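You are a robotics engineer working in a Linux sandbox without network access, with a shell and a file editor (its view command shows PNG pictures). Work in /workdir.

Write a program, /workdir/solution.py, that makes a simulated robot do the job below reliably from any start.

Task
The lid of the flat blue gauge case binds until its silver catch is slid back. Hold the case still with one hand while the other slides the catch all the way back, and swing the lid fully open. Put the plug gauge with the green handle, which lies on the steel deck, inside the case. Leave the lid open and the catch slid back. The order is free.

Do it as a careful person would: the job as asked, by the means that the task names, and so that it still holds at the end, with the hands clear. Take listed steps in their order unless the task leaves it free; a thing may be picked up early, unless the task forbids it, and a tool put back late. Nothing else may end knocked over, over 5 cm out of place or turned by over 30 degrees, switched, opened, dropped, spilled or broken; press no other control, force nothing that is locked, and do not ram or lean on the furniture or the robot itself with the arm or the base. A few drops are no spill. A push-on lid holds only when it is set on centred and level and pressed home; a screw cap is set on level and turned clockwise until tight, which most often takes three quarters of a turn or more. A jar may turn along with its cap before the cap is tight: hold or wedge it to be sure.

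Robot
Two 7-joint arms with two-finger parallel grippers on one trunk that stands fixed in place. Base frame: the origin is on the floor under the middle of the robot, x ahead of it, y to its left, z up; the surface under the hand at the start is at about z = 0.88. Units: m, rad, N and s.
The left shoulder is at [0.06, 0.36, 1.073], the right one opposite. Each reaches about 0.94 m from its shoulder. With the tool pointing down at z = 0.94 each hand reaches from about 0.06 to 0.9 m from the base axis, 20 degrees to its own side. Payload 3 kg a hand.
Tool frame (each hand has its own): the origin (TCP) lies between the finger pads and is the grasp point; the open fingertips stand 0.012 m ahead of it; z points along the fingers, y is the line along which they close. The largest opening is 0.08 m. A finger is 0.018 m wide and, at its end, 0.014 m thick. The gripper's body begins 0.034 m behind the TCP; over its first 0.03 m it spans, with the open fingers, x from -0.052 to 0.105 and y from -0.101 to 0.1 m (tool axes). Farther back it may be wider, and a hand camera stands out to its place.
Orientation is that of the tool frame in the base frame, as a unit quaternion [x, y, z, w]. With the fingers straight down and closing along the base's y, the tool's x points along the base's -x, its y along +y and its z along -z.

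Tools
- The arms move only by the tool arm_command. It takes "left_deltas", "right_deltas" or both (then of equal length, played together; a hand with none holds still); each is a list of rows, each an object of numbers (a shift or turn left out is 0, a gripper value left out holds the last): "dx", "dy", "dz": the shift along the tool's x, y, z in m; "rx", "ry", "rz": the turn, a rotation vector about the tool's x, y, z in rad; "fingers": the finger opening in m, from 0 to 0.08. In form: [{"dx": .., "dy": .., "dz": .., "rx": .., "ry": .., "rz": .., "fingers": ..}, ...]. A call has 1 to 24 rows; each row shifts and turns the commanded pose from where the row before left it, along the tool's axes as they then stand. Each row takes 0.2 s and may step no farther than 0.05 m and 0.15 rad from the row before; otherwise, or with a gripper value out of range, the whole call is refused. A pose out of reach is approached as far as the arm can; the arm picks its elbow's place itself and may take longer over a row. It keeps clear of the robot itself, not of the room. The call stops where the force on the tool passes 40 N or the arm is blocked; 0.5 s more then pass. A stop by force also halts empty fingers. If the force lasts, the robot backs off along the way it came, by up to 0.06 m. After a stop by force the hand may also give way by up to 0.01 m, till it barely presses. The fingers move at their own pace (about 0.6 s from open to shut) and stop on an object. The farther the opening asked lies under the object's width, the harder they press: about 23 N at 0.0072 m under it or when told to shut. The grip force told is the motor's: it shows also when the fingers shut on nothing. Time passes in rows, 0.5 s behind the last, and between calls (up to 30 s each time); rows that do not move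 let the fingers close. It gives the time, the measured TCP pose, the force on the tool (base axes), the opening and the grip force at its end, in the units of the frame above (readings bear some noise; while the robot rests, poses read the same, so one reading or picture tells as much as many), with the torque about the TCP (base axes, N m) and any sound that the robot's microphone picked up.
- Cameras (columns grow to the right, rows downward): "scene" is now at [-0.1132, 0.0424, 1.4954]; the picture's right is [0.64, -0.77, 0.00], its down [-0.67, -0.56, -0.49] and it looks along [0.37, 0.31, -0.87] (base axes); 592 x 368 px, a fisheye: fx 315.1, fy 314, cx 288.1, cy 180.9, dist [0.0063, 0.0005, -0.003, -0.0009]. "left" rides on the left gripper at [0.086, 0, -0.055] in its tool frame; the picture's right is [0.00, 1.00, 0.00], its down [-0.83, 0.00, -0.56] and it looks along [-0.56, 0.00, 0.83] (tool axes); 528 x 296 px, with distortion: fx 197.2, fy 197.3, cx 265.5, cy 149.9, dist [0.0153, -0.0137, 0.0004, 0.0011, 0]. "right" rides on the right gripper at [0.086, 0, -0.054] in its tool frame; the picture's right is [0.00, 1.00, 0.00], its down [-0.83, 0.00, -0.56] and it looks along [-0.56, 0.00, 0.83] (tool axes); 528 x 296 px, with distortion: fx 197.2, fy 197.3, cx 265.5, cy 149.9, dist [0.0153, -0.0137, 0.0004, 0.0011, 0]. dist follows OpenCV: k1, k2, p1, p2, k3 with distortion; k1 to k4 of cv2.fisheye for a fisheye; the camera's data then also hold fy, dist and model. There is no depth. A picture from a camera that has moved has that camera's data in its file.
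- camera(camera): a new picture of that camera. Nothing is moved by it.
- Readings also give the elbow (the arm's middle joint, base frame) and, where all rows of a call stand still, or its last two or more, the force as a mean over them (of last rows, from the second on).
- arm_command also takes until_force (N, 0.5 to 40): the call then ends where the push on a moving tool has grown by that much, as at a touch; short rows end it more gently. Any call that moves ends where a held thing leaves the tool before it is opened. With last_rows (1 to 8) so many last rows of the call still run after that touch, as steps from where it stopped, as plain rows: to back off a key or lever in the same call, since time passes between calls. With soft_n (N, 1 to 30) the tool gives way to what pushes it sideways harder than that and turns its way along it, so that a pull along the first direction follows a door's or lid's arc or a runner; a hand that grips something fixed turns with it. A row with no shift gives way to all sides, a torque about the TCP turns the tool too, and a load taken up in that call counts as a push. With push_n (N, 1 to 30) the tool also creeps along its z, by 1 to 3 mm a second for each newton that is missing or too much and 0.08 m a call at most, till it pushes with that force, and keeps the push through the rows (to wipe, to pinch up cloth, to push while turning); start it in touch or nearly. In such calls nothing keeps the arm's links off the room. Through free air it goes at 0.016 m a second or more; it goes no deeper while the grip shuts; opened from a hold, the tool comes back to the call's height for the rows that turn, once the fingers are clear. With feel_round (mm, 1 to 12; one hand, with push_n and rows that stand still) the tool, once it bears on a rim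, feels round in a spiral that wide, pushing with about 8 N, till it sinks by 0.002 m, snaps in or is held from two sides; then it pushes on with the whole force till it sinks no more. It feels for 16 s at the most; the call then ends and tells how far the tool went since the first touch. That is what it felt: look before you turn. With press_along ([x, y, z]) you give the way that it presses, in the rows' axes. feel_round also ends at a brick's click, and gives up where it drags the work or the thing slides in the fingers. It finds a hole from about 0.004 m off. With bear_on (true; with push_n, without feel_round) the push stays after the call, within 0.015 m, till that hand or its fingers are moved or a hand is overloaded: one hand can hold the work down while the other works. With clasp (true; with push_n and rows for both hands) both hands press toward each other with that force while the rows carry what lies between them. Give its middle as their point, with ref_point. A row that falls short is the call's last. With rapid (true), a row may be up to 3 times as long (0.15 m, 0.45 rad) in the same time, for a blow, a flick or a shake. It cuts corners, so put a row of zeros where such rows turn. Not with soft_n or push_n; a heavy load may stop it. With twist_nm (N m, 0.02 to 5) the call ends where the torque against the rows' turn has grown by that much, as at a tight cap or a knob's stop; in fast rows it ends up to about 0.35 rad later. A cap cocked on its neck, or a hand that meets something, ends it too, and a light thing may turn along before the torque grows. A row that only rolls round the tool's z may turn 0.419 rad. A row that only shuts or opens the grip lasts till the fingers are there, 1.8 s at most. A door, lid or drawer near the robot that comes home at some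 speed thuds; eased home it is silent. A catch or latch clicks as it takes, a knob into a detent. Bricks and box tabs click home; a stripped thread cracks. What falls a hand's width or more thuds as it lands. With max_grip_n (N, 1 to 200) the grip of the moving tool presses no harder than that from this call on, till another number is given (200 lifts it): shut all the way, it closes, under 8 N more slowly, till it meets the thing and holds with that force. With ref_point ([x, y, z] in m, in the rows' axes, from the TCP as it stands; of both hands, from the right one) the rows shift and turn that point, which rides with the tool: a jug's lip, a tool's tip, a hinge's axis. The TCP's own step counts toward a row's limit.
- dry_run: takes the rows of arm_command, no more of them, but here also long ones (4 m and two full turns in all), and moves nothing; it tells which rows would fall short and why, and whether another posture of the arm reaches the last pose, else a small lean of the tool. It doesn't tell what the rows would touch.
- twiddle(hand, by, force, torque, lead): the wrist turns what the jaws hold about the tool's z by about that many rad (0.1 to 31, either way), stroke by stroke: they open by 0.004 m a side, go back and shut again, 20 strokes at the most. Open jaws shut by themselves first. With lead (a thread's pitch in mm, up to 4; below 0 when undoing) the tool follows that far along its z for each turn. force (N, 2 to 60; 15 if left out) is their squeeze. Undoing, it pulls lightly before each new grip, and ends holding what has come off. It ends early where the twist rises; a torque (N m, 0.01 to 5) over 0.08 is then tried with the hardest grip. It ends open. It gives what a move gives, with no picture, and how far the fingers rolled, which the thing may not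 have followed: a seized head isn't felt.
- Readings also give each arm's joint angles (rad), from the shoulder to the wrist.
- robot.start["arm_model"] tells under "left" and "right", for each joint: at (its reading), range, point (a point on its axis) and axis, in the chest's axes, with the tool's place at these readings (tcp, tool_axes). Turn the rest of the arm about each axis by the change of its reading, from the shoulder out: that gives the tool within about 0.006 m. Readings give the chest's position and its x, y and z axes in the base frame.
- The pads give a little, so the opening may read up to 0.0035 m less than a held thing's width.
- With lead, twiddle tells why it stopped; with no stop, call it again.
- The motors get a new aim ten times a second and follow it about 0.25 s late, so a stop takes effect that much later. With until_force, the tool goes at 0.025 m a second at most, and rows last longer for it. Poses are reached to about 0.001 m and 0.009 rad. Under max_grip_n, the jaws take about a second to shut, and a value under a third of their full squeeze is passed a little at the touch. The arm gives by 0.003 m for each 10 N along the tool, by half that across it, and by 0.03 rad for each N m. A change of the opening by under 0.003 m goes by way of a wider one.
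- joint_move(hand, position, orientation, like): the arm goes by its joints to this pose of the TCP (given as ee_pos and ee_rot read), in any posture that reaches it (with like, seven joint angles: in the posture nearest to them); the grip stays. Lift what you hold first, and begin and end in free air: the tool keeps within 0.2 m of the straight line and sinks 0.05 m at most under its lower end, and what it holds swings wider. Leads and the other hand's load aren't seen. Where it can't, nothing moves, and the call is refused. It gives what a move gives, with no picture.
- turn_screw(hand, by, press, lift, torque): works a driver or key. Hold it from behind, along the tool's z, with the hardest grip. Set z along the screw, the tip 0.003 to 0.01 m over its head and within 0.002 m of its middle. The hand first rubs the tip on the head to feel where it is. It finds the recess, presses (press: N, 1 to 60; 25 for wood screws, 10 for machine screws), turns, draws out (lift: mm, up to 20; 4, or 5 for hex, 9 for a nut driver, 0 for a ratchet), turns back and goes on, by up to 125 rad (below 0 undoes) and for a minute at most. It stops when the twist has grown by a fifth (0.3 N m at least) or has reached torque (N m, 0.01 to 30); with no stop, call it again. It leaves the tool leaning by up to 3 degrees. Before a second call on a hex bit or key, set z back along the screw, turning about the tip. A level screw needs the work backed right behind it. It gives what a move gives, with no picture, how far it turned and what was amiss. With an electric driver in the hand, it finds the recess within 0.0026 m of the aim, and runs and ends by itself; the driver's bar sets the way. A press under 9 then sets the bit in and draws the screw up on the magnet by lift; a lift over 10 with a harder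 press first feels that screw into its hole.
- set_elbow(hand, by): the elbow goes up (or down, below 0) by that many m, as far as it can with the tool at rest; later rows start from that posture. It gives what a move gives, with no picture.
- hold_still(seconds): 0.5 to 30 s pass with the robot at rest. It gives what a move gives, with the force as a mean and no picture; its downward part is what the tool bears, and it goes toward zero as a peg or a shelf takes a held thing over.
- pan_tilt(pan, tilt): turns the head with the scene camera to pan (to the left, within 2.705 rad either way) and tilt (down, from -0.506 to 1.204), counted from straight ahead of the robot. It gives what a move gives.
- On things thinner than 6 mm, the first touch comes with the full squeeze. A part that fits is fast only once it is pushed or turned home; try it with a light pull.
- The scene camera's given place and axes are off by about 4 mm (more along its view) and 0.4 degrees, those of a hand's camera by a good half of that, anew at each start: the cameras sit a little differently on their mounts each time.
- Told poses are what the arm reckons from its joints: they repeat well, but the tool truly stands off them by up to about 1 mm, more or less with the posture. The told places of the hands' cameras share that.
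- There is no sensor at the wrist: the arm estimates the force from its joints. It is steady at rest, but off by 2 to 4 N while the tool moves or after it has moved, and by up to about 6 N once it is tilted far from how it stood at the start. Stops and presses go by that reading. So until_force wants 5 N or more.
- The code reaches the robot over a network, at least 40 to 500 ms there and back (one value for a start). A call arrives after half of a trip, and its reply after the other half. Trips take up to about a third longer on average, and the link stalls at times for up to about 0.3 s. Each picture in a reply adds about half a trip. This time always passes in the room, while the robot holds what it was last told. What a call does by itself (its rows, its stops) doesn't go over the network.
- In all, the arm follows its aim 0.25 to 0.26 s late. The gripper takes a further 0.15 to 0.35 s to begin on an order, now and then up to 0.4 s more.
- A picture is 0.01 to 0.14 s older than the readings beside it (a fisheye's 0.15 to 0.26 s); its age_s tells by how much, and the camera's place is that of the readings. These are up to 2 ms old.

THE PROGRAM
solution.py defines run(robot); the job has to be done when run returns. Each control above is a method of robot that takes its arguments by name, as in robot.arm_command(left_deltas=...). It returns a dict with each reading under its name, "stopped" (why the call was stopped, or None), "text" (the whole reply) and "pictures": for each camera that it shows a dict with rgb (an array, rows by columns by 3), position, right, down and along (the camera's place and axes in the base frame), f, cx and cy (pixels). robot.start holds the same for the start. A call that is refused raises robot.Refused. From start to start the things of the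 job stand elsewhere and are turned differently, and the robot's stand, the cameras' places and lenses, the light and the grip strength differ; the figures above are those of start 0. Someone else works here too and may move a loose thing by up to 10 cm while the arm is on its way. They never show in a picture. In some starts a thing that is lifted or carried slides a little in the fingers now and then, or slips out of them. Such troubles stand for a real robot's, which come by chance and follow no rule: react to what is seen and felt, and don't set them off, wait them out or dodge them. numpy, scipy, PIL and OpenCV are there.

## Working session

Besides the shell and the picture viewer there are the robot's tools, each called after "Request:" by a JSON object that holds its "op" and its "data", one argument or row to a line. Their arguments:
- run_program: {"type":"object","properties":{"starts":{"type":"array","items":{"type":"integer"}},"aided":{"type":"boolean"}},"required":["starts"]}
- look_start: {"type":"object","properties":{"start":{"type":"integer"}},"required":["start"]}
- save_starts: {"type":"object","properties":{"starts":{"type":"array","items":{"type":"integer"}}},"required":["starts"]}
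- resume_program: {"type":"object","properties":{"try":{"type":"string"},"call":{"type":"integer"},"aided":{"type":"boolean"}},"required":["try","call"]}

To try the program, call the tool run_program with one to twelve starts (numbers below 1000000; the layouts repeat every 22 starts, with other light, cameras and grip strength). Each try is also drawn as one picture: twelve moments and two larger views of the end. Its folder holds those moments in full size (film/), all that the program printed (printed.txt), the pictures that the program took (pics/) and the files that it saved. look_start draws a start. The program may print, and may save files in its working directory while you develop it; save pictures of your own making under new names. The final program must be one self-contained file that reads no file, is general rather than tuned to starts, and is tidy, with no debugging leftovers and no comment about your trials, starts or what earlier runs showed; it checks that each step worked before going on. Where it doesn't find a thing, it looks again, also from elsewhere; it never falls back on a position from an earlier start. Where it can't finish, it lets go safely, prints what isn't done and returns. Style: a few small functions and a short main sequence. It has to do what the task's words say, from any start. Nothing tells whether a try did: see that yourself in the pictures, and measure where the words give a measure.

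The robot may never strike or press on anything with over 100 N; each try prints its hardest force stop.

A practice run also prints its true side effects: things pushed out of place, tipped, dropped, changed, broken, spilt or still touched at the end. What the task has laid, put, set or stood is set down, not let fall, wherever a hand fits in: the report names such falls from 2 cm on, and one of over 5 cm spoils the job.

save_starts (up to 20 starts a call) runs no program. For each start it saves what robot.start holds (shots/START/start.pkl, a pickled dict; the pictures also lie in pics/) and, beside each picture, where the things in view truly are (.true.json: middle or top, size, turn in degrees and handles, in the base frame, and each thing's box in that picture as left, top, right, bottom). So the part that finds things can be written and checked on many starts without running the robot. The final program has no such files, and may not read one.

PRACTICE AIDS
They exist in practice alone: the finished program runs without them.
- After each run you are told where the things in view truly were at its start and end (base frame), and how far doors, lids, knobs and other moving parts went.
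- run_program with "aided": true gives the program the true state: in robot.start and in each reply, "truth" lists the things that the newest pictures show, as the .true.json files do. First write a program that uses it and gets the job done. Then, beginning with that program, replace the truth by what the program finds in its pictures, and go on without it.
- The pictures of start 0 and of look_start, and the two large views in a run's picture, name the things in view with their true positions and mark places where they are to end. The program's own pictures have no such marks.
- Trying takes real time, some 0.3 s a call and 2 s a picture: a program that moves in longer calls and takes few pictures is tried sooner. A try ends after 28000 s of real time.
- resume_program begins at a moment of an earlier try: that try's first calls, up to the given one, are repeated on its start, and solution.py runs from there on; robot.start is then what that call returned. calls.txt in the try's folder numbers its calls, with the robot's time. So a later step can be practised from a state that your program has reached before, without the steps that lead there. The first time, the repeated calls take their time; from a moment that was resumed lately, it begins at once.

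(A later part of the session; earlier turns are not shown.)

View /workdir/pics/v.png

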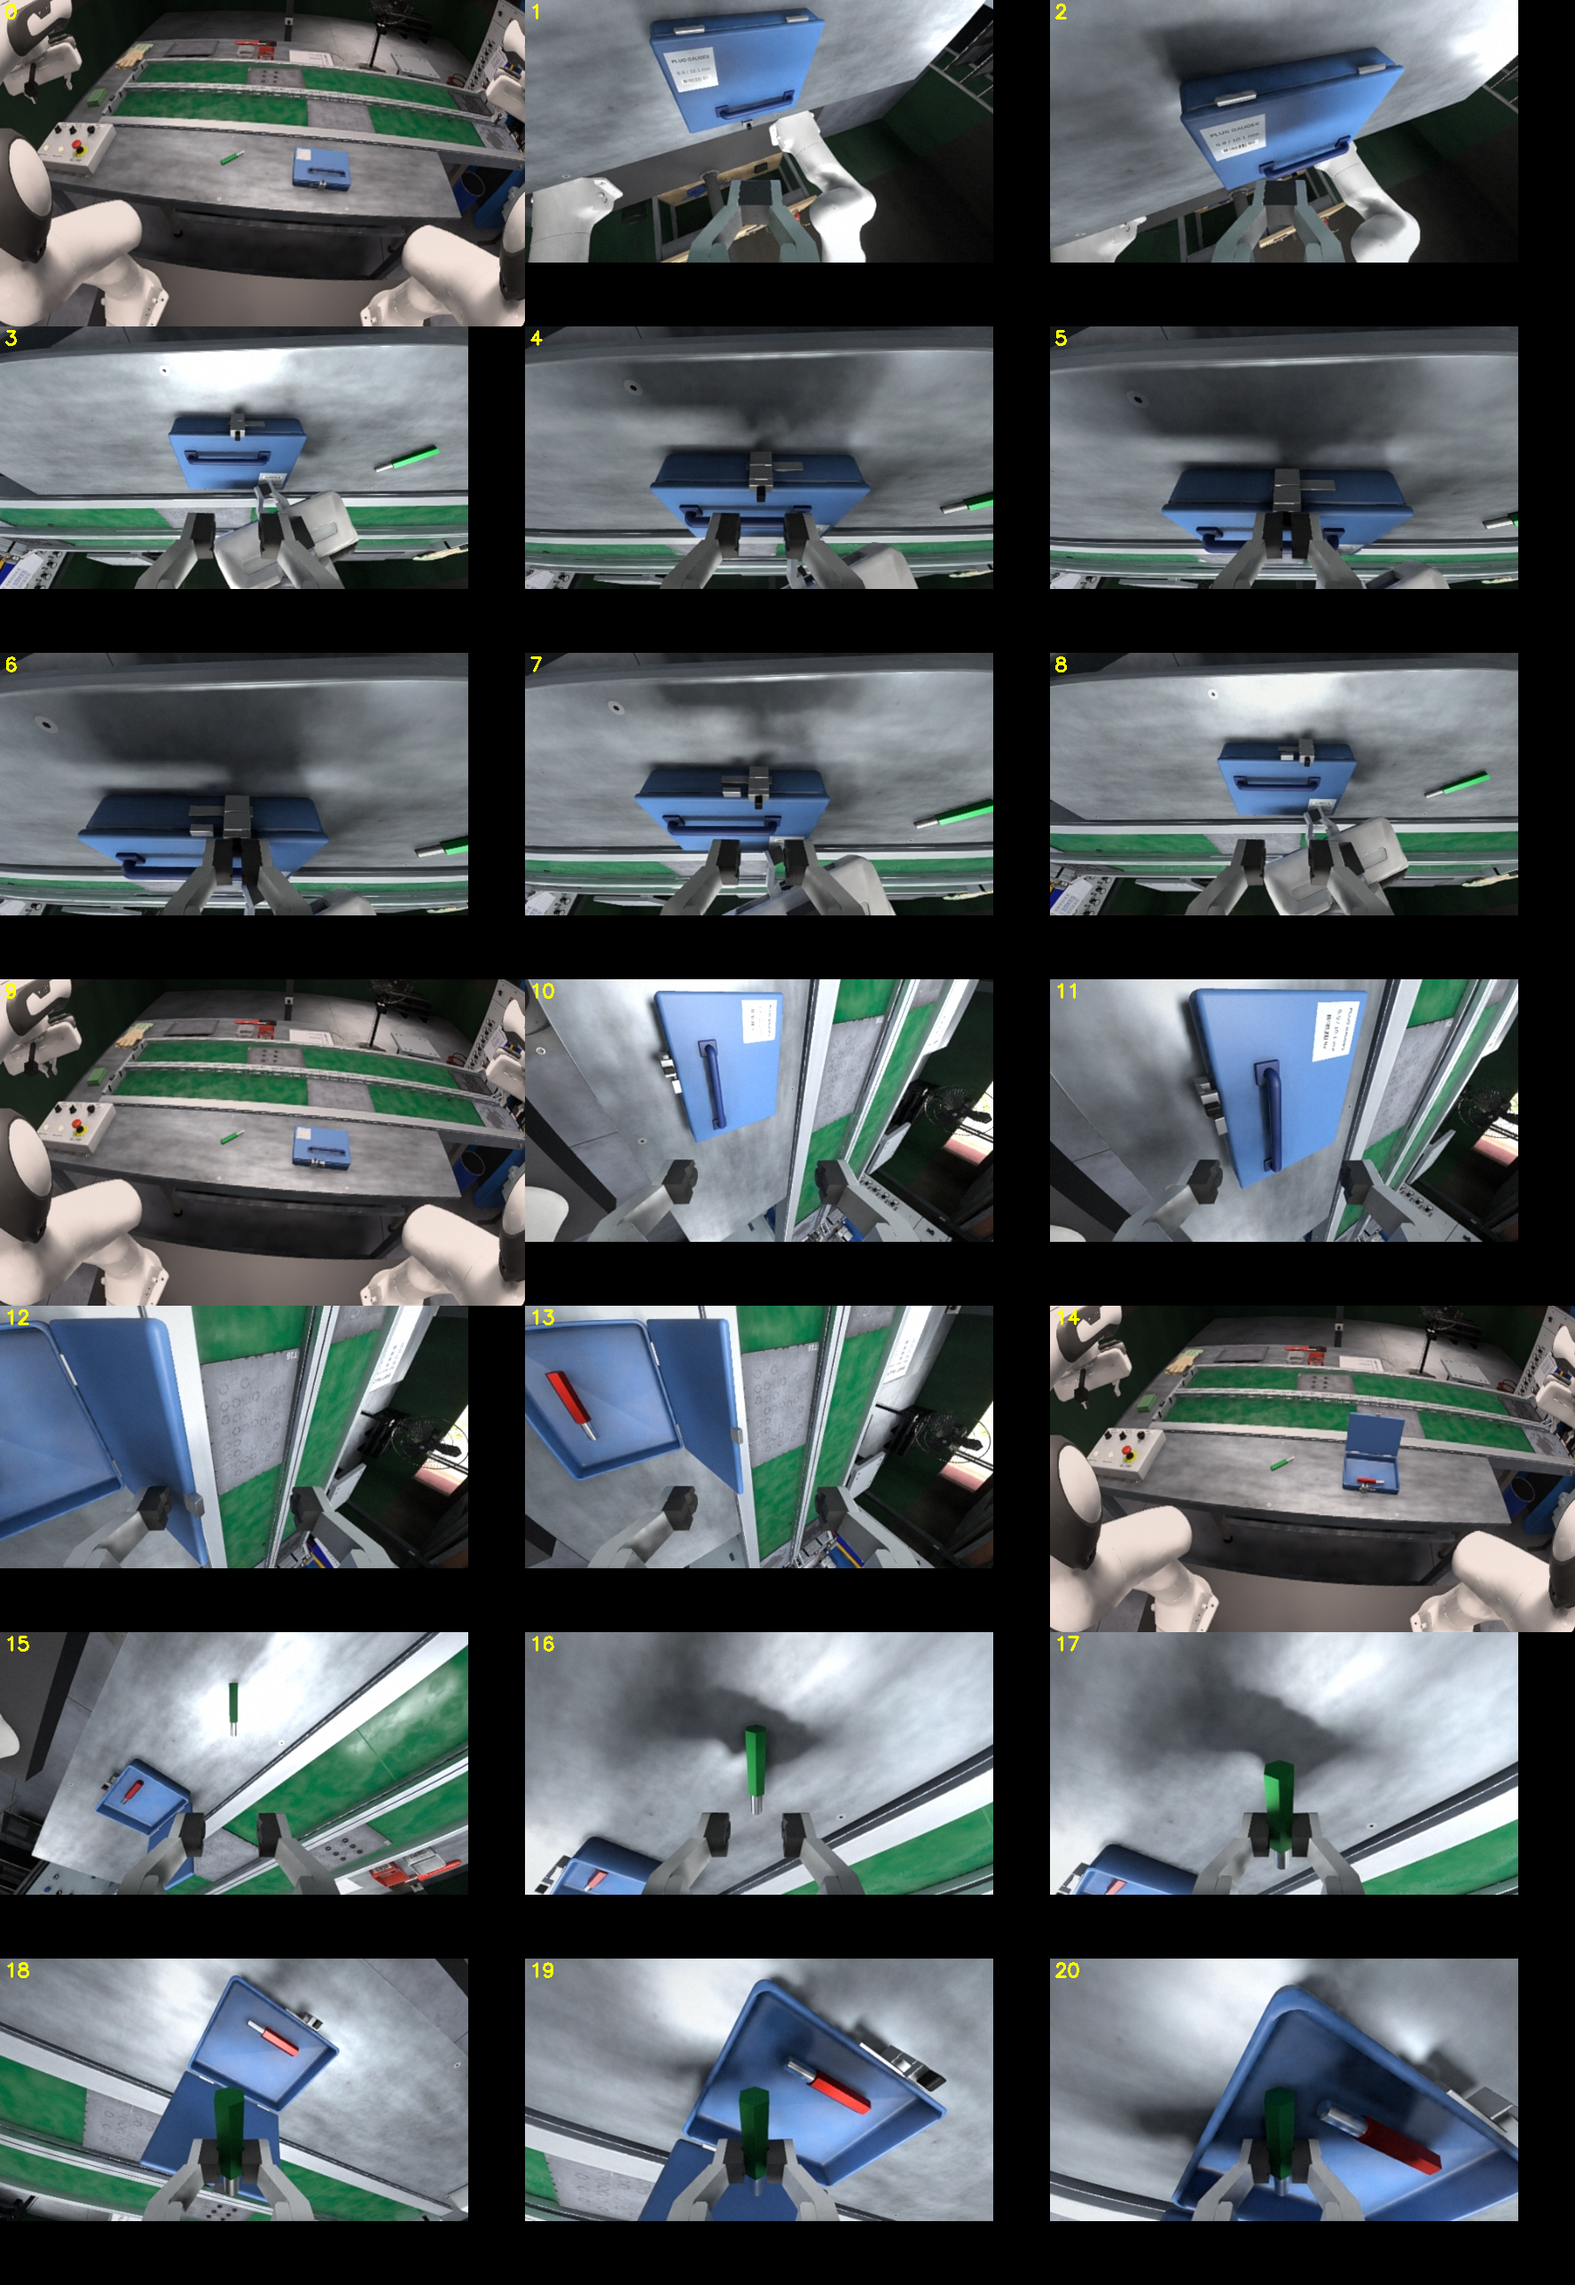

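Request:
{"op": "run_program", "data": {
  "starts": [0,2,3,4,5,6,7,9,10,11,12,15],
  "aided": true
}}

```text
start 0: the program ran to its end; ended at 122 s after 73 calls; force stops 0; side effects: none; picture: runs/018_start0/film.png
truly, at the start (base frame, m): blue gauge case middle [0.465, 0.109, 0.894], turned -106.0 degrees; gauge case catch middle [0.446, 0.042, 0.905], slid to 0.0 (shut 0.0, open 0.022); gauge case lid middle [0.465, 0.107, 0.913], turned to -0.0 degrees (shut 0.0, open 105.0); green plug gauge middle [0.534, 0.398, 0.887], turned 35.0 degrees; belt emergency stop middle [0.455, 0.69, 0.961], slid to 0.0 (shut 0.0, open 0.008); belt speed dial middle [0.545, 0.69, 0.946], turned to 0.0 degrees (shut -90.0, open 90.0); empty graphite tray middle [0.768, -0.17, 0.883], turned -180.0 degrees; right lane switch middle [0.545, 0.785, 0.943], turned to 0.0 degrees (shut -45.0, open 45.0)
truly, at the end (base frame, m): blue gauge case middle [0.468, 0.115, 0.894], turned -106.0 degrees; gauge case catch middle [0.428, 0.054, 0.905], slid to 0.022 (shut 0.0, open 0.022); gauge case lid middle [0.492, 0.198, 0.971], turned to 105.0 degrees (shut 0.0, open 105.0); green plug gauge middle [0.431, 0.138, 0.89], turned 133.0 degrees; belt emergency stop middle [0.455, 0.69, 0.961], slid to 0.0 (shut 0.0, open 0.008); belt speed dial middle [0.545, 0.69, 0.946], turned to 0.0 degrees (shut -90.0, open 90.0); right lane switch middle [0.545, 0.785, 0.943], turned to 0.0 degrees (shut -45.0, open 45.0)
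truly, parts that move: gauge case catch slides from 0 (shut) to 22 (open) mm: 0 at the start, 0 to 22 on the way, 22 at the end; gauge case lid turns from 0 (shut) to 105 (open) degrees: -0 at the start, -0 to 105 on the way, 105 at the end; belt emergency stop slides from 0 (shut) to 8 (open) mm: 0 at the start, 0 to 0 on the way, 0 at the end; belt speed dial turns from -90 (shut) to 90 (open) degrees: 0 at the start, 0 to 0 on the way, 0 at the end; right lane switch turns from -45 (shut) to 45 (open) degrees: 0 at the start, 0 to 0 on the way, 0 at the end

start 2: the program ran to its end; ended at 111 s after 74 calls; force stops 0; side effects: plug gauge green on the floor; plug gauge green was dropped, not set down; green plug gauge was let fall 119 cm into its place; picture: runs/018_start2/film.png
truly, at the start (base frame, m): blue gauge case middle [0.495, -0.184, 0.894], turned -165.0 degrees; gauge case catch middle [0.427, -0.202, 0.905], slid to 0.0 (shut 0.0, open 0.022); gauge case lid middle [0.494, -0.185, 0.913], turned to -0.0 degrees (shut 0.0, open 105.0); green plug gauge middle [0.609, 0.236, 0.887], turned 11.0 degrees
truly, at the end (base frame, m): blue gauge case middle [0.502, -0.182, 0.894], turned -166.0 degrees; gauge case catch middle [0.429, -0.177, 0.905], slid to 0.022 (shut 0.0, open 0.022); gauge case lid middle [0.586, -0.162, 0.971], turned to 105.0 degrees (shut 0.0, open 105.0); green plug gauge middle [0.363, 0.509, 0.006], turned 124.0 degrees; belt emergency stop middle [0.505, 0.64, 0.961], slid to 0.0 (shut 0.0, open 0.008); belt speed dial middle [0.595, 0.64, 0.946], turned to 0.0 degrees (shut -90.0, open 90.0); right lane switch middle [0.595, 0.735, 0.943], turned to 0.0 degrees (shut -45.0, open 45.0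)
truly, parts that move: gauge case catch slides from 0 (shut) to 22 (open) mm: 0 at the start, 0 to 22 on the way, 22 at the end; gauge case lid turns from 0 (shut) to 105 (open) degrees: -0 at the start, -0 to 105 on the way, 105 at the end; belt emergency stop slides from 0 (shut) to 8 (open) mm: 0 at the start, 0 to 0 on the way, 0 at the end; belt speed dial turns from -90 (shut) to 90 (open) degrees: 0 at the start, 0 to 0 on the way, 0 at the end; right lane switch turns from -45 (shut) to 45 (open) degrees: 0 at the start, 0 to 0 on the way, 0 at the end; left lane switch turns from -45 (shut) to 45 (open) degrees: 0 at the start, 0 to 0 on the way, 0 at the end
64 91.4 arm_c l stow_gauge/ease/move/follow [0.5024, -0.1413, 0.9022] F [-1.9, 2.2, 1.3] w 0.0118 42.2 q [0.7, 0.6, 0.2, 1.7, -0.1, 0.9, 0.6] STOP stopped in row 9 (left hand): the force on the tool changed by as much as was asked; the c
stow_gauge: the left hand did not get to where it was sent
69 98.9 arm_c l stow_gauge/grip [0.34, 0.5502, 1.2203] F [-2.8, 1.7, -0.1] w 0.0297 0.1 q [-0.6, -0.7, -0.0, 2.3, -0.0, 1.5, -0.1]  heard: thud, thud
stow_gauge: the gauge has been moved

start 3: the program ran to its end; ended at 94 s after 73 calls; force stops 0; side effects: none; picture: runs/018_start3/film.png
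truly, at the start (base frame, m): blue gauge case middle [0.46, -0.063, 0.894], turned 101.0 degrees; gauge case catch middle [0.447, 0.006, 0.905], slid to 0.0 (shut 0.0, open 0.022); gauge case lid middle [0.459, -0.062, 0.913], turned to -0.0 degrees (shut 0.0, open 105.0); green plug gauge middle [0.484, 0.082, 0.887], turned 125.0 degrees; empty graphite tray middle [0.718, -0.22, 0.883], turned -180.0 degrees; pressed iron ring middle [0.91, 0.08, 0.888], turned -140.0 degrees
truly, at the end (base frame, m): blue gauge case middle [0.464, -0.071, 0.894], turned 100.0 degrees; gauge case catch middle [0.473, 0.002, 0.905], slid to 0.0219 (shut 0.0, open 0.022); gauge case lid middle [0.479, -0.156, 0.971], turned to 105.0 degrees (shut 0.0, open 105.0); green plug gauge middle [0.428, -0.087, 0.89], turned 41.0 degrees; belt emergency stop middle [0.405, 0.64, 0.961], slid to 0.0 (shut 0.0, open 0.008); belt speed dial middle [0.495, 0.64, 0.946], turned to 0.0 degrees (shut -90.0, open 90.0); right lane switch middle [0.495, 0.735, 0.943], turned to 0.0 degrees (shut -45.0, open 45.0); left lane switch middle [0.495, 0.815, 0.943], turned to 0.0 degrees (shut -45.0, open 45.0)
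truly, parts that move: gauge case catch slides from 0 (shut) to 22 (open) mm: 0 at the start, 0 to 22 on the way, 21.9 at the end; gauge case lid turns from 0 (shut) to 105 (open) degrees: -0 at the start, -0 to 105 on the way, 105 at the end; belt emergency stop slides from 0 (shut) to 8 (open) mm: 0 at the start, 0 to 0 on the way, 0 at the end; belt speed dial turns from -90 (shut) to 90 (open) degrees: 0 at the start, 0 to 0 on the way, 0 at the end; right lane switch turns from -45 (shut) to 45 (open) degrees: 0 at the start, 0 to 0 on the way, 0 at the end; left lane switch turns from -45 (shut) to 45 (open) degrees: 0 at the start, 0 to 0 on the way, 0 at the end

start 4: the program ran to its end; ended at 110 s after 74 calls; force stops 0; side effects: plug gauge green on the floor; picture: runs/018_start4/film.png
truly, at the start (base frame, m): blue gauge case middle [0.547, -0.09, 0.894], turned 143.0 degrees; gauge case catch middle [0.491, -0.048, 0.905], slid to 0.0 (shut 0.0, open 0.022); gauge case lid middle [0.546, -0.09, 0.913], turned to -0.0 degrees (shut 0.0, open 105.0); green plug gauge middle [0.62, 0.336, 0.887], turned -2.0 degrees; belt speed dial middle [0.595, 0.64, 0.946], turned to 0.0 degrees (shut -90.0, open 90.0); belt emergency stop middle [0.505, 0.64, 0.961], slid to 0.0 (shut 0.0, open 0.008)
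truly, at the end (base frame, m): blue gauge case middle [0.555, -0.095, 0.894], turned 144.0 degrees; gauge case catch middle [0.511, -0.036, 0.905], slid to 0.022 (shut 0.0, open 0.022); gauge case lid middle [0.624, -0.147, 0.971], turned to 105.0 degrees (shut 0.0, open 105.0); green plug gauge middle [0.287, 0.565, 0.006], turned 100.0 degrees; belt emergency stop middle [0.505, 0.64, 0.961], slid to 0.0 (shut 0.0, open 0.008); belt speed dial middle [0.595, 0.64, 0.946], turned to 0.0 degrees (shut -90.0, open 90.0); right lane switch middle [0.595, 0.735, 0.943], turned to 0.0 degrees (shut -45.0, open 45.0)
truly, parts that move: gauge case catch slides from 0 (shut) to 22 (open) mm: 0 at the start, 0 to 22 on the way, 22 at the end; gauge case lid turns from 0 (shut) to 105 (open) degrees: -0 at the start, -0 to 105 on the way, 105 at the end; belt speed dial turns from -90 (shut) to 90 (open) degrees: 0 at the start, 0 to 0 on the way, 0 at the end; belt emergency stop slides from 0 (shut) to 8 (open) mm: 0 at the start, 0 to 0 on the way, 0 at the end; right lane switch turns from -45 (shut) to 45 (open) degrees: 0 at the start, 0 to 0 on the way, 0 at the end; left lane switch turns from -45 (shut) to 45 (open) degrees: 0 at the start, 0 to 0 on the way, 0 at the end
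64 91.0 arm_c l stow_gauge/ease/move/follow [0.5396, -0.1335, 0.9027] F [-0.6, 2.0, -2.0] w 0.012 34.7 q [0.6, 0.6, 0.2, 1.6, -0.2, 0.9, 0.8] STOP stopped in row 10 (left hand): the force on the tool changed by as much as was asked; the 
stow_gauge: the left hand did not get to where it was sent
69 98.6 arm_c l stow_gauge/grip [0.3403, 0.5504, 1.2203] F [-1.3, 1.7, -2.3] w 0.03 0.0 q [-0.6, -0.7, -0.0, 2.3, -0.0, 1.5, -0.1]  heard: thud, thud
stow_gauge: the gauge has been moved

start 5: the program ran to its end; ended at 122 s after 82 calls; force stops 0; side effects: none; picture: runs/018_start5/film.png
truly, at the start (base frame, m): blue gauge case middle [0.488, -0.029, 0.894], turned 113.0 degrees; gauge case catch middle [0.46, 0.035, 0.905], slid to 0.0 (shut 0.0, open 0.022); gauge case lid middle [0.486, -0.028, 0.913], turned to -0.0 degrees (shut 0.0, open 105.0); green plug gauge middle [0.543, 0.563, 0.887], turned 19.0 degrees; empty graphite tray middle [0.818, -0.17, 0.883], turned -180.0 degrees
truly, at the end (base frame, m): blue gauge case middle [0.492, -0.036, 0.894], turned 113.0 degrees; gauge case catch middle [0.485, 0.037, 0.905], slid to 0.0218 (shut 0.0, open 0.022); gauge case lid middle [0.525, -0.116, 0.971], turned to 105.0 degrees (shut 0.0, open 105.0); green plug gauge middle [0.46, -0.061, 0.89], turned 54.0 degrees; belt emergency stop middle [0.505, 0.69, 0.961], slid to 0.0 (shut 0.0, open 0.008); belt speed dial middle [0.595, 0.69, 0.946], turned to 0.0 degrees (shut -90.0, open 90.0); right lane switch middle [0.595, 0.785, 0.943], turned to 0.0 degrees (shut -45.0, open 45.0)
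truly, parts that move: gauge case catch slides from 0 (shut) to 22 (open) mm: 0 at the start, 0 to 22 on the way, 21.8 at the end; gauge case lid turns from 0 (shut) to 105 (open) degrees: -0 at the start, -0 to 105 on the way, 105 at the end; belt emergency stop slides from 0 (shut) to 8 (open) mm: 0 at the start, 0 to 0 on the way, 0 at the end; belt speed dial turns from -90 (shut) to 90 (open) degrees: 0 at the start, 0 to 0 on the way, 0 at the end; right lane switch turns from -45 (shut) to 45 (open) degrees: 0 at the start, 0 to 0 on the way, 0 at the end; left lane switch turns from -45 (shut) to 45 (open) degrees: 0 at the start, 0 to 0 on the way, 0 at the end
stow_gauge: the gauge has been moved

start 6: the program ran to its end; ended at 91 s after 73 calls; force stops 0; side effects: none; picture: runs/018_start6/film.png
truly, at the start (base frame, m): blue gauge case middle [0.543, -0.186, 0.894], turned 121.0 degrees; gauge case catch middle [0.508, -0.126, 0.905], slid to 0.0 (shut 0.0, open 0.022); gauge case lid middle [0.542, -0.185, 0.913], turned to -0.0 degrees (shut 0.0, open 105.0); green plug gauge middle [0.534, 0.1, 0.887], turned -69.0 degrees; empty graphite tray middle [0.818, -0.12, 0.883], turned -180.0 degrees
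truly, at the end (base frame, m): blue gauge case middle [0.549, -0.193, 0.894], turned 121.0 degrees; gauge case catch middle [0.532, -0.121, 0.905], slid to 0.0218 (shut 0.0, open 0.022); gauge case lid middle [0.593, -0.267, 0.971], turned to 105.0 degrees (shut 0.0, open 105.0); green plug gauge middle [0.521, -0.222, 0.89], turned 63.0 degrees; belt emergency stop middle [0.505, 0.74, 0.961], slid to 0.0 (shut 0.0, open 0.008); belt speed dial middle [0.595, 0.74, 0.946], turned to 0.0 degrees (shut -90.0, open 90.0)
truly, parts that move: gauge case catch slides from 0 (shut) to 22 (open) mm: 0 at the start, 0 to 22 on the way, 21.8 at the end; gauge case lid turns from 0 (shut) to 105 (open) degrees: -0 at the start, -0 to 105 on the way, 105 at the end; belt emergency stop slides from 0 (shut) to 8 (open) mm: 0 at the start, 0 to 0 on the way, 0 at the end; belt speed dial turns from -90 (shut) to 90 (open) degrees: 0 at the start, 0 to 0 on the way, 0 at the end

start 7: the program ran to its end; ended at 94 s after 73 calls; force stops 0; side effects: none; picture: runs/018_start7/film.png
truly, at the start (base frame, m): blue gauge case middle [0.595, -0.098, 0.894], turned -179.0 degrees; gauge case catch middle [0.525, -0.099, 0.905], slid to 0.0 (shut 0.0, open 0.022); gauge case lid middle [0.594, -0.099, 0.913], turned to -0.0 degrees (shut 0.0, open 105.0); green plug gauge middle [0.633, 0.187, 0.887], turned 151.0 degrees
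truly, at the end (base frame, m): blue gauge case middle [0.603, -0.098, 0.894], turned -179.0 degrees; gauge case catch middle [0.533, -0.078, 0.905], slid to 0.0217 (shut 0.0, open 0.022); gauge case lid middle [0.69, -0.097, 0.971], turned to 105.0 degrees (shut 0.0, open 105.0); green plug gauge middle [0.614, -0.139, 0.89], turned 121.0 degrees; belt emergency stop middle [0.505, 0.69, 0.961], slid to 0.0 (shut 0.0, open 0.008); belt speed dial middle [0.595, 0.69, 0.946], turned to 0.0 degrees (shut -90.0, open 90.0); right lane switch middle [0.595, 0.785, 0.943], turned to 0.0 degrees (shut -45.0, open 45.0)
truly, parts that move: gauge case catch slides from 0 (shut) to 22 (open) mm: 0 at the start, 0 to 22 on the way, 21.7 at the end; gauge case lid turns from 0 (shut) to 105 (open) degrees: -0 at the start, -0 to 105 on the way, 105 at the end; belt emergency stop slides from 0 (shut) to 8 (open) mm: 0 at the start, 0 to 0 on the way, 0 at the end; belt speed dial turns from -90 (shut) to 90 (open) degrees: 0 at the start, 0 to 0 on the way, 0 at the end; right lane switch turns from -45 (shut) to 45 (open) degrees: 0 at the start, 0 to 0 on the way, 0 at the end

start 9: the program ran to its end; ended at 119 s after 73 calls; force stops 0; side effects: plug gauge green on the floor; picture: runs/018_start9/film.png
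truly, at the start (base frame, m): blue gauge case middle [0.46, -0.189, 0.894], turned 114.0 degrees; gauge case catch middle [0.431, -0.125, 0.905], slid to 0.0 (shut 0.0, open 0.022); gauge case lid middle [0.458, -0.188, 0.913], turned to -0.0 degrees (shut 0.0, open 105.0); green plug gauge middle [0.424, 0.15, 0.887], turned 166.0 degrees
truly, at the end (base frame, m): blue gauge case middle [0.464, -0.196, 0.894], turned 114.0 degrees; gauge case catch middle [0.456, -0.123, 0.905], slid to 0.022 (shut 0.0, open 0.022); gauge case lid middle [0.499, -0.275, 0.971], turned to 104.7 degrees (shut 0.0, open 105.0); green plug gauge middle [0.386, -0.165, 0.006], turned -97.0 degrees; belt emergency stop middle [0.455, 0.69, 0.961], slid to 0.0 (shut 0.0, open 0.008); belt speed dial middle [0.545, 0.69, 0.946], turned to 0.0 degrees (shut -90.0, open 90.0); right lane switch middle [0.545, 0.785, 0.943], turned to 0.0 degrees (shut -45.0, open 45.0)
truly, parts that move: gauge case catch slides from 0 (shut) to 22 (open) mm: 0 at the start, 0 to 22 on the way, 22 at the end; gauge case lid turns from 0 (shut) to 105 (open) degrees: -0 at the start, -0 to 105 on the way, 104.7 at the end; belt emergency stop slides from 0 (shut) to 8 (open) mm: 0 at the start, 0 to 0 on the way, 0 at the end; belt speed dial turns from -90 (shut) to 90 (open) degrees: 0 at the start, 0 to 0 on the way, 0 at the end; right lane switch turns from -45 (shut) to 45 (open) degrees: 0 at the start, 0 to 0 on the way, 0 at the end
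59 95.8 arm_c l stow_gauge/move/follow [0.4285, -0.1704, 1.0688] F [0.3, -1.5, -0.7] w 0.0 20.9 q [0.7, 0.3, 0.3, 1.7, -0.1, 1.2, 0.2] STOP stopped in row 14 (left hand): the held thing left the tool; the commanded pose is now the heard: thud, thud, thud
stow_gauge: the left hand did not get to where it was sent
60 99.0 joint l survey/park/begin [0.34, 0.5502, 1.22] F [-0.2, 0.8, -0.8] w 0.0 21.2 q [-0.6, -0.7, -0.0, 2.3, -0.0, 1.5, -0.1]  heard: thud
69 112.0 arm_c l stow_gauge/ease/move/follow [0.3864, -0.1647, 0.9198] F [-0.8, 2.0, 1.1] w 0.03 0.0 q [1.0, 0.4, 0.0, 2.0, -0.0, 0.8, -2.2] STOP stopped in row 3 (left hand): the force on the tool changed by as much as was asked; the c
stow_gauge: the left hand did not get to where it was sent

start 10: the program ran to its end; ended at 132 s after 74 calls; force stops 0; side effects: plug gauge green was dropped, not set down; green plug gauge was let fall 27 cm into its place; picture: runs/018_start10/film.png
truly, at the start (base frame, m): blue gauge case middle [0.475, -0.029, 0.894], turned 35.0 degrees; gauge case catch middle [0.532, 0.012, 0.905], slid to 0.0 (shut 0.0, open 0.022); gauge case lid middle [0.475, -0.027, 0.913], turned to -0.0 degrees (shut 0.0, open 105.0); green plug gauge middle [0.517, 0.187, 0.887], turned 77.0 degrees; empty graphite tray middle [0.718, -0.12, 0.883], turned -180.0 degrees; pressed iron ring middle [0.91, 0.18, 0.888], turned -140.0 degrees
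truly, at the end (base frame, m): blue gauge case middle [0.471, -0.032, 0.894], turned 35.0 degrees; gauge case lid middle [0.4, -0.082, 0.971], turned to 105.0 degrees (shut 0.0, open 105.0); green plug gauge middle [0.392, 0.549, 0.886], turned -74.0 degrees; belt emergency stop middle [0.405, 0.74, 0.961], slid to 0.0 (shut 0.0, open 0.008); belt speed dial middle [0.495, 0.74, 0.946], turned to 0.0 degrees (shut -90.0, open 90.0); right lane switch middle [0.495, 0.835, 0.943], turned to 0.0 degrees (shut -45.0, open 45.0)
truly, parts that move: gauge case catch slides from 0 (shut) to 22 (open) mm: 0 at the start, 0 to 22 on the way, 22 at the end; gauge case lid turns from 0 (shut) to 105 (open) degrees: -0 at the start, -0 to 105 on the way, 105 at the end; belt emergency stop slides from 0 (shut) to 8 (open) mm: 0 at the start, 0 to 0 on the way, 0 at the end; belt speed dial turns from -90 (shut) to 90 (open) degrees: 0 at the start, 0 to 0 on the way, 0 at the end; right lane switch turns from -45 (shut) to 45 (open) degrees: 0 at the start, 0 to 0 on the way, 0 at the end; left lane switch turns from -45 (shut) to 45 (open) degrees: 0 at the start, 0 to 0 on the way, 0 at the end
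64 109.2 arm_c l stow_gauge/ease/move/follow [0.4408, -0.0053, 0.9008] F [0.0, -0.9, 2.5] w 0.0122 39.2 q [0.6, 0.2, 0.2, 2.3, -0.1, 0.6, -1.2] STOP stopped in row 10 (left hand): the force on the tool changed by as much as was asked; the 
stow_gauge: the left hand did not get to where it was sent
69 118.2 arm_c l stow_gauge/grip [0.3402, 0.5504, 1.2201] F [-0.1, -0.4, 0.8] w 0.0301 0.1 q [-0.6, -0.7, -0.0, 2.3, -0.0, 1.5, -0.1]  heard: thud
stow_gauge: the gauge has been moved

start 11: the program ran to its end; ended at 94 s after 73 calls; force stops 0; side effects: none; picture: runs/018_start11/film.png
truly, at the start (base frame, m): blue gauge case middle [0.518, -0.03, 0.894], turned 108.0 degrees; gauge case catch middle [0.496, 0.036, 0.905], slid to 0.0 (shut 0.0, open 0.022); gauge case lid middle [0.517, -0.029, 0.913], turned to -0.0 degrees (shut 0.0, open 105.0); green plug gauge middle [0.47, 0.226, 0.887], turned -13.0 degrees; empty graphite tray middle [0.818, -0.12, 0.883], turned -180.0 degrees
truly, at the end (base frame, m): blue gauge case middle [0.522, -0.037, 0.894], turned 108.0 degrees; gauge case catch middle [0.521, 0.036, 0.905], slid to 0.022 (shut 0.0, open 0.022); gauge case lid middle [0.548, -0.119, 0.971], turned to 105.0 degrees (shut 0.0, open 105.0); green plug gauge middle [0.485, -0.06, 0.89], turned -131.0 degrees; belt emergency stop middle [0.505, 0.74, 0.961], slid to 0.0 (shut 0.0, open 0.008); belt speed dial middle [0.595, 0.74, 0.946], turned to 0.0 degrees (shut -90.0, open 90.0)
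truly, parts that move: gauge case catch slides from 0 (shut) to 22 (open) mm: 0 at the start, 0 to 22 on the way, 22 at the end; gauge case lid turns from 0 (shut) to 105 (open) degrees: -0 at the start, -0 to 105 on the way, 105 at the end; belt emergency stop slides from 0 (shut) to 8 (open) mm: 0 at the start, 0 to 0 on the way, 0 at the end; belt speed dial turns from -90 (shut) to 90 (open) degrees: 0 at the start, 0 to 0 on the way, 0 at the end

start 12: the program ran to its end; ended at 112 s after 73 calls; force stops 0; side effects: none; picture: runs/018_start12/film.png
truly, at the start (base frame, m): blue gauge case middle [0.436, -0.38, 0.894], turned 135.0 degrees; gauge case catch middle [0.387, -0.331, 0.905], slid to 0.0 (shut 0.0, open 0.022); gauge case lid middle [0.435, -0.38, 0.913], turned to -0.0 degrees (shut 0.0, open 105.0); green plug gauge middle [0.39, -0.002, 0.887], turned -77.0 degrees
truly, at the end (base frame, m): blue gauge case middle [0.443, -0.387, 0.894], turned 135.0 degrees; gauge case catch middle [0.409, -0.323, 0.905], slid to 0.022 (shut 0.0, open 0.022); gauge case lid middle [0.504, -0.449, 0.971], turned to 105.0 degrees (shut 0.0, open 105.0); green plug gauge middle [0.478, -0.367, 0.89], turned -165.0 degrees; belt emergency stop middle [0.455, 0.69, 0.961], slid to 0.0 (shut 0.0, open 0.008); belt speed dial middle [0.545, 0.69, 0.946], turned to 0.0 degrees (shut -90.0, open 90.0); red plug gauge middle [0.424, -0.368, 0.89], turned 135.0 degrees; right lane switch middle [0.545, 0.785, 0.943], turned to 0.0 degrees (shut -45.0, open 45.0)
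truly, parts that move: gauge case catch slides from 0 (shut) to 22 (open) mm: 0 at the start, 0 to 22 on the way, 22 at the end; gauge case lid turns from 0 (shut) to 105 (open) degrees: -0 at the start, -0 to 105 on the way, 105 at the end; belt emergency stop slides from 0 (shut) to 8 (open) mm: 0 at the start, 0 to 0 on the way, 0 at the end; belt speed dial turns from -90 (shut) to 90 (open) degrees: 0 at the start, 0 to 0 on the way, 0 at the end; right lane switch turns from -45 (shut) to 45 (open) degrees: 0 at the start, 0 to 0 on the way, 0 at the end

start 15: the program ran to its end; ended at 103 s after 73 calls; force stops 0; side effects: none; picture: runs/018_start15/film.png
truly, at the start (base frame, m): blue gauge case middle [0.515, -0.317, 0.894], turned -154.0 degrees; gauge case catch middle [0.452, -0.348, 0.905], slid to 0.0 (shut 0.0, open 0.022); gauge case lid middle [0.514, -0.319, 0.913], turned to -0.0 degrees (shut 0.0, open 105.0); green plug gauge middle [0.5, 0.216, 0.887], turned -62.0 degrees; empty graphite tray middle [0.768, -0.22, 0.883], turned -180.0 degrees
truly, at the end (base frame, m): blue gauge case middle [0.522, -0.315, 0.894], turned -154.0 degrees; gauge case catch middle [0.45, -0.325, 0.905], slid to 0.022 (shut 0.0, open 0.022); gauge case lid middle [0.601, -0.278, 0.971], turned to 105.0 degrees (shut 0.0, open 105.0); green plug gauge middle [0.55, -0.347, 0.89], turned 144.0 degrees; belt emergency stop middle [0.455, 0.64, 0.961], slid to 0.0 (shut 0.0, open 0.008); belt speed dial middle [0.545, 0.64, 0.946], turned to 0.0 degrees (shut -90.0, open 90.0); right lane switch middle [0.545, 0.735, 0.943], turned to 0.0 degrees (shut -45.0, open 45.0); red plug gauge middle [0.497, -0.327, 0.89], turned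 -154.0 degrees; left lane switch middle [0.545, 0.815, 0.943], turned to 0.0 degrees (shut -45.0, open 45.0)
truly, parts that move: gauge case catch slides from 0 (shut) to 22 (open) mm: 0 at the start, 0 to 22 on the way, 22 at the end; gauge case lid turns from 0 (shut) to 105 (open) degrees: -0 at the start, -0 to 105 on the way, 105 at the end; belt emergency stop slides from 0 (shut) to 8 (open) mm: 0 at the start, 0 to 0 on the way, 0 at the end; belt speed dial turns from -90 (shut) to 90 (open) degrees: 0 at the start, 0 to 0 on the way, 0 at the end; right lane switch turns from -45 (shut) to 45 (open) degrees: 0 at the start, 0 to 0 on the way, 0 at the end; left lane switch turns from -45 (shut) to 45 (open) degrees: 0 at the start, 0 to 0 on the way, 0 at the end
```

```bash
cd /workdir; for s in 2 4 10 9 5; do echo == $s; grep stow_gauge runs/018_start$s/log.txt | sed -e 's/stow_gauge//; s/catch [0-9.]* lid [0-9.]*//; s/ q \[[^]]*\]//; s/F \[[^]]*\]//; s/ red .*//' | cut -c1-170 | sed -n '2,17p'; done; echo; grep -h "hold err" runs/018*/log.txt; for s in 0 2 3 4 5 6 7 9 10 11 12 15; do grep -h "open_lid/see" runs/018_start$s/log.txt | tail -2 | sed 's/.*look//; s/green.*red/red/' | tr '\n' ' '; echo; done
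```

```text
== 2
50 73.1 joint l /begin [0.6088, 0.235, 1.1005]  w 0.0305 0.0 
51 PIC 15 left /see_gauge/look case [0.502, -0.182, 0.894] -166.0 0  green [0.609, 0.236, 0.887] 11.0 0
52 74.9 arm_c l /move/follow [0.6092, 0.2365, 0.9391]  w 0.0305 0.2 
53 PIC 16 left /see_gauge/look case [0.502, -0.182, 0.894] -166.0 0  green [0.609, 0.236, 0.887] 11.0 0
54 76.1 arm_c l /move/follow [0.6087, 0.2363, 0.9182]  w 0.0305 0.1 
55 78.5 arm_c l /ease/move/follow [0.6083, 0.2359, 0.8947]  w 0.0305 0.1 
56 80.0 arm_c l /grip [0.6085, 0.2361, 0.8942]  w 0.012 42.5 
57 80.8 arm_c l /move/follow [0.609, 0.2361, 0.9294]  w 0.013 0.1 
58 PIC 17 left /look case [0.502, -0.182, 0.894] -166.0 0  green [0.609, 0.236, 0.919] 11.0 1
59 85.3 arm_c l /move/follow [0.5026, -0.1395, 1.071]  w 0.0118 42.2 
60 PIC 18 left /see_case/look case [0.502, -0.182, 0.894] -166.0 0  green [0.503, -0.14, 1.061] 73.0 1
61 87.7 arm_c l /move/follow [0.5014, -0.1412, 0.951]  w 0.0118 41.7 
62 PIC 19 left /see_case/look case [0.502, -0.182, 0.894] -166.0 0  green [0.502, -0.141, 0.941] 73.0 1
63 88.8 arm_c l /move/follow [0.5014, -0.1409, 0.9243]  w 0.0118 42.4 
64 91.4 arm_c l /ease/move/follow [0.5024, -0.1413, 0.9022]  w 0.0118 42.2 STOP stopped in row 9 (left hand): the force on the tool changed by as much as was asked; the c
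: the left hand did not get to where it was sent
== 4
50 72.3 joint l /begin [0.6202, 0.335, 1.0993]  w 0.03 0.2 
51 PIC 15 left /see_gauge/look case [0.555, -0.095, 0.894] 144.0 0  green [0.62, 0.336, 0.887] -2.0 0
52 73.9 arm_c l /move/follow [0.6192, 0.3369, 0.9414]  w 0.03 0.1 
53 PIC 16 left /see_gauge/look case [0.555, -0.095, 0.894] 144.0 0  green [0.62, 0.336, 0.887] -2.0 0
54 75.2 arm_c l /move/follow [0.6204, 0.3353, 0.9172]  w 0.03 0.1 
55 77.5 arm_c l /ease/move/follow [0.6192, 0.3364, 0.8939]  w 0.03 0.1 
56 78.9 arm_c l /grip [0.6193, 0.3363, 0.8938]  w 0.012 35.0 
57 79.9 arm_c l /move/follow [0.6198, 0.3364, 0.9309]  w 0.012 34.7 
58 PIC 17 left /look case [0.555, -0.095, 0.894] 144.0 0  green [0.62, 0.336, 0.924] -2.0 2
59 84.7 arm_c l /move/follow [0.5375, -0.1312, 1.0715]  w 0.012 35.2 
60 PIC 18 left /see_case/look case [0.555, -0.095, 0.894] 144.0 0  green [0.539, -0.131, 1.063] 85.0 3
61 87.1 arm_c l /move/follow [0.5392, -0.1339, 0.9503]  w 0.012 35.1 
62 PIC 19 left /see_case/look case [0.555, -0.095, 0.894] 144.0 0  green [0.541, -0.133, 0.942] 85.0 3
63 88.1 arm_c l /move/follow [0.5391, -0.1326, 0.9253]  w 0.012 34.9 
64 91.0 arm_c l /ease/move/follow [0.5396, -0.1335, 0.9027]  w 0.012 34.7 STOP stopped in row 10 (left hand): the force on the tool changed by as much as was asked; the 
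: the left hand did not get to where it was sent
== 10
50 87.2 joint l /begin [0.5168, 0.1864, 1.1]  w 0.0298 0.0 
51 PIC 15 left /see_gauge/look case [0.471, -0.032, 0.894] 35.0 0  green [0.517, 0.187, 0.887] 77.0 0
52 89.7 arm_c l /move/follow [0.5171, 0.1866, 0.94]  w 0.0298 0.0 
53 PIC 16 left /see_gauge/look case [0.471, -0.032, 0.894] 35.0 0  green [0.517, 0.187, 0.887] 77.0 0
54 91.4 arm_c l /move/follow [0.5176, 0.1875, 0.9183]  w 0.0298 0.1 
55 94.1 arm_c l /ease/move/follow [0.5166, 0.1866, 0.8936]  w 0.0298 0.1 
56 95.8 arm_c l /grip [0.5167, 0.1866, 0.8938]  w 0.0122 39.0 
57 97.0 arm_c l /move/follow [0.5169, 0.187, 0.9294]  w 0.0122 38.7 
58 PIC 17 left /look case [0.471, -0.032, 0.894] 35.0 0  green [0.517, 0.188, 0.924] 77.0 1
59 101.9 arm_c l /move/follow [0.4391, -0.0042, 1.0714]  w 0.0122 39.1 
60 PIC 18 left /see_case/look case [0.471, -0.032, 0.894] 35.0 0  green [0.439, -0.004, 1.063] -24.0 2
61 104.2 arm_c l /move/follow [0.4392, -0.0053, 0.949]  w 0.0122 38.6 
62 PIC 19 left /see_case/look case [0.471, -0.032, 0.894] 35.0 0  green [0.44, -0.005, 0.941] -24.0 2
63 106.0 arm_c l /move/follow [0.4404, -0.0048, 0.9256]  w 0.0122 39.0 
64 109.2 arm_c l /ease/move/follow [0.4408, -0.0053, 0.9008]  w 0.0122 39.2 STOP stopped in row 10 (left hand): the force on the tool changed by as much as was asked; the
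: the left hand did not get to where it was sent
== 9
50 82.8 joint l /begin [0.4237, 0.1494, 1.1002]  w 0.03 0.0 
51 PIC 15 left /see_gauge/look case [0.464, -0.195, 0.894] 114.0 0  green [0.424, 0.15, 0.887] 166.0 0
52 85.0 arm_c l /move/follow [0.4239, 0.1495, 0.9401]  w 0.03 0.0 
53 PIC 16 left /see_gauge/look case [0.464, -0.195, 0.894] 114.0 0  green [0.424, 0.15, 0.887] 166.0 0
54 86.6 arm_c l /move/follow [0.4243, 0.1506, 0.9178]  w 0.03 0.2 
55 89.0 arm_c l /ease/move/follow [0.4242, 0.1497, 0.8935]  w 0.03 0.2 
56 90.6 arm_c l /grip [0.4241, 0.1498, 0.8935]  w 0.0123 27.5 
57 91.7 arm_c l /move/follow [0.4241, 0.1503, 0.9301]  w 0.0123 27.1 
58 PIC 17 left /look case [0.464, -0.195, 0.894] 114.0 0  green [0.424, 0.15, 0.925] 166.0 2
59 95.8 arm_c l /move/follow [0.4285, -0.1704, 1.0688]  w 0.0 20.9 STOP stopped in row 14 (left hand): the held thing left the tool; the commanded pose is now the heard: 
: the left hand did not get to where it was sent
63 102.8 arm_c l /grip [0.34, 0.5502, 1.22]  w 0.03 0.1 
64 106.7 joint l /begin [0.3855, -0.1652, 1.1003]  w 0.03 0.0 
65 PIC 19 left /see_gauge/look case [0.464, -0.195, 0.894] 114.0 0 
66 109.0 arm_c l /move/follow [0.3875, -0.1645, 0.94]  w 0.03 0.1 
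67 PIC 20 left /see_gauge/look case [0.464, -0.195, 0.894] 114.0 0 
== 5
50 79.1 joint l /begin [0.5428, 0.5631, 1.1005]  w 0.0299 0.1 
51 PIC 15 left /see_gauge/look case [0.492, -0.036, 0.894] 113.0 0  green [0.543, 0.563, 0.887] 19.0 0
52 81.2 arm_c l /move/follow [0.5441, 0.5632, 0.9398]  w 0.0299 0.1 
53 PIC 16 left /see_gauge/look case [0.492, -0.036, 0.894] 113.0 0  green [0.503, 0.519, 0.886] 23.0 30
: the gauge has been moved
58 89.2 arm_c l /grip [0.3396, 0.5496, 1.2196]  w 0.0299 0.0 
59 92.2 joint l /begin [0.5032, 0.519, 1.1001]  w 0.0299 0.1 
60 PIC 18 left /see_gauge/look case [0.492, -0.036, 0.894] 113.0 0  green [0.503, 0.519, 0.886] 23.0 30
61 94.4 arm_c l /move/follow [0.5026, 0.5181, 0.9406]  w 0.0299 0.0 
62 PIC 19 left /see_gauge/look case [0.492, -0.036, 0.894] 113.0 0  green [0.503, 0.519, 0.886] 23.0 30
63 95.8 arm_c l /move/follow [0.5036, 0.5195, 0.9181]  w 0.0299 0.0 
64 98.4 arm_c l /ease/move/follow [0.503, 0.5193, 0.8931]  w 0.0299 0.0 
65 99.9 arm_c l /grip [0.5029, 0.5192, 0.8932]  w 0.0137 32.3 
66 100.9 arm_c l /move/follow [0.5027, 0.5193, 0.9296]  w 0.0137 31.8 
67 PIC 20 left /look case [0.492, -0.036, 0.894] 113.0 0  green [0.503, 0.519, 0.923] 23.0 30
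68 105.9 arm_c l /move/follow [0.4577, -0.0614, 1.0696]  w 0.0137 32.3 

# hold err [ 9.69149705e-05  5.42785009e-04 -2.23447933e-03]
# hold err [ 0.00038358  0.00055419 -0.00545707]
# hold err [ 1.85498720e-04 -5.48963931e-05 -6.95707170e-03]
# hold err [ 0.0001058  -0.00057409 -0.00595707]
# hold err [ 0.00022544 -0.00086958 -0.00545707]
# hold err [ 9.11046208e-05 -1.49294251e-04 -5.75707170e-03]
# hold err [-0.00016642 -0.00049943 -0.00615707]
# hold err [ 0.00074231  0.00033768 -0.00575707]
# hold err [ 0.00070146 -0.00014718 -0.00223448]
# hold err [ 0.00039811  0.00074872 -0.00183448]
# hold err [ 0.00021316 -0.00063211 -0.00605707]
# hold err [ 9.28549766e-05  6.44709916e-04 -1.53447933e-03]
 case [0.468, 0.115, 0.9] -106.0 5 catch 0.022 lid 105.0 red [0.46, 0.088, 0.899] -106.0  case [0.468, 0.115, 0.894] -106.0 0 catch 0.022 lid 105.0 red [0.461, 0.088, 0.89] -106.0 
 case [0.502, -0.182, 0.9] -166.0 5 catch 0.022 lid 105.0 red [0.475, -0.189, 0.899] -166.0  case [0.502, -0.182, 0.894] -166.0 0 catch 0.022 lid 105.0 red [0.475, -0.189, 0.89] -166.0 
 case [0.464, -0.071, 0.899] 101.0 5 catch 0.0219 lid 105.0 red [0.459, -0.044, 0.898] 101.0  case [0.464, -0.071, 0.894] 100.0 0 catch 0.0219 lid 105.0 red [0.459, -0.043, 0.89] 100.0 
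 case [0.555, -0.095, 0.899] 144.0 5 catch 0.022 lid 105.0 red [0.533, -0.079, 0.898] 144.0  case [0.555, -0.095, 0.894] 144.0 0 catch 0.022 lid 105.0 red [0.532, -0.078, 0.89] 144.0 
 case [0.492, -0.036, 0.899] 113.0 5 catch 0.0218 lid 105.0 red [0.481, -0.01, 0.898] 113.0  case [0.492, -0.036, 0.894] 113.0 0 catch 0.0218 lid 105.0 red [0.481, -0.01, 0.89] 113.0 
 case [0.549, -0.193, 0.899] 121.0 5 catch 0.0218 lid 105.0 red [0.535, -0.168, 0.898] 121.0  case [0.549, -0.193, 0.894] 121.0 0 catch 0.0218 lid 105.0 red [0.535, -0.169, 0.89] 121.0 
 case [0.604, -0.098, 0.9] -179.0 5 catch 0.0217 lid 105.0 red [0.576, -0.098, 0.899] -179.0  case [0.603, -0.098, 0.894] -179.0 0 catch 0.0217 lid 105.0 red [0.575, -0.099, 0.89] -179.0 
 case [0.463, -0.195, 0.9] 114.0 5 catch 0.022 lid 105.0 red [0.452, -0.169, 0.899] 114.0  case [0.464, -0.195, 0.894] 114.0 0 catch 0.022 lid 104.6 red [0.452, -0.17, 0.89] 114.0 
 case [0.471, -0.032, 0.9] 35.0 6 catch 0.022 lid 105.0 red [0.494, -0.016, 0.9] 35.0  case [0.471, -0.032, 0.894] 35.0 0 catch 0.022 lid 105.0 red [0.494, -0.017, 0.89] 35.0 
 case [0.521, -0.036, 0.9] 108.0 5 catch 0.022 lid 105.0 red [0.513, -0.01, 0.899] 108.0  case [0.522, -0.037, 0.894] 108.0 0 catch 0.022 lid 105.0 red [0.513, -0.011, 0.89] 108.0 
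 case [0.444, -0.388, 0.899] 135.0 4 catch 0.022 lid 105.0 red [0.424, -0.368, 0.897] 135.0  case [0.443, -0.387, 0.894] 135.0 0 catch 0.022 lid 105.0 red [0.424, -0.368, 0.89] 135.0 
 case [0.522, -0.315, 0.899] -154.0 5 catch 0.022 lid 105.0 red [0.497, -0.327, 0.898] -154.0  case [0.522, -0.315, 0.894] -154.0 0 catch 0.022 lid 105.0 red [0.497, -0.327, 0.89] -154.0 
```

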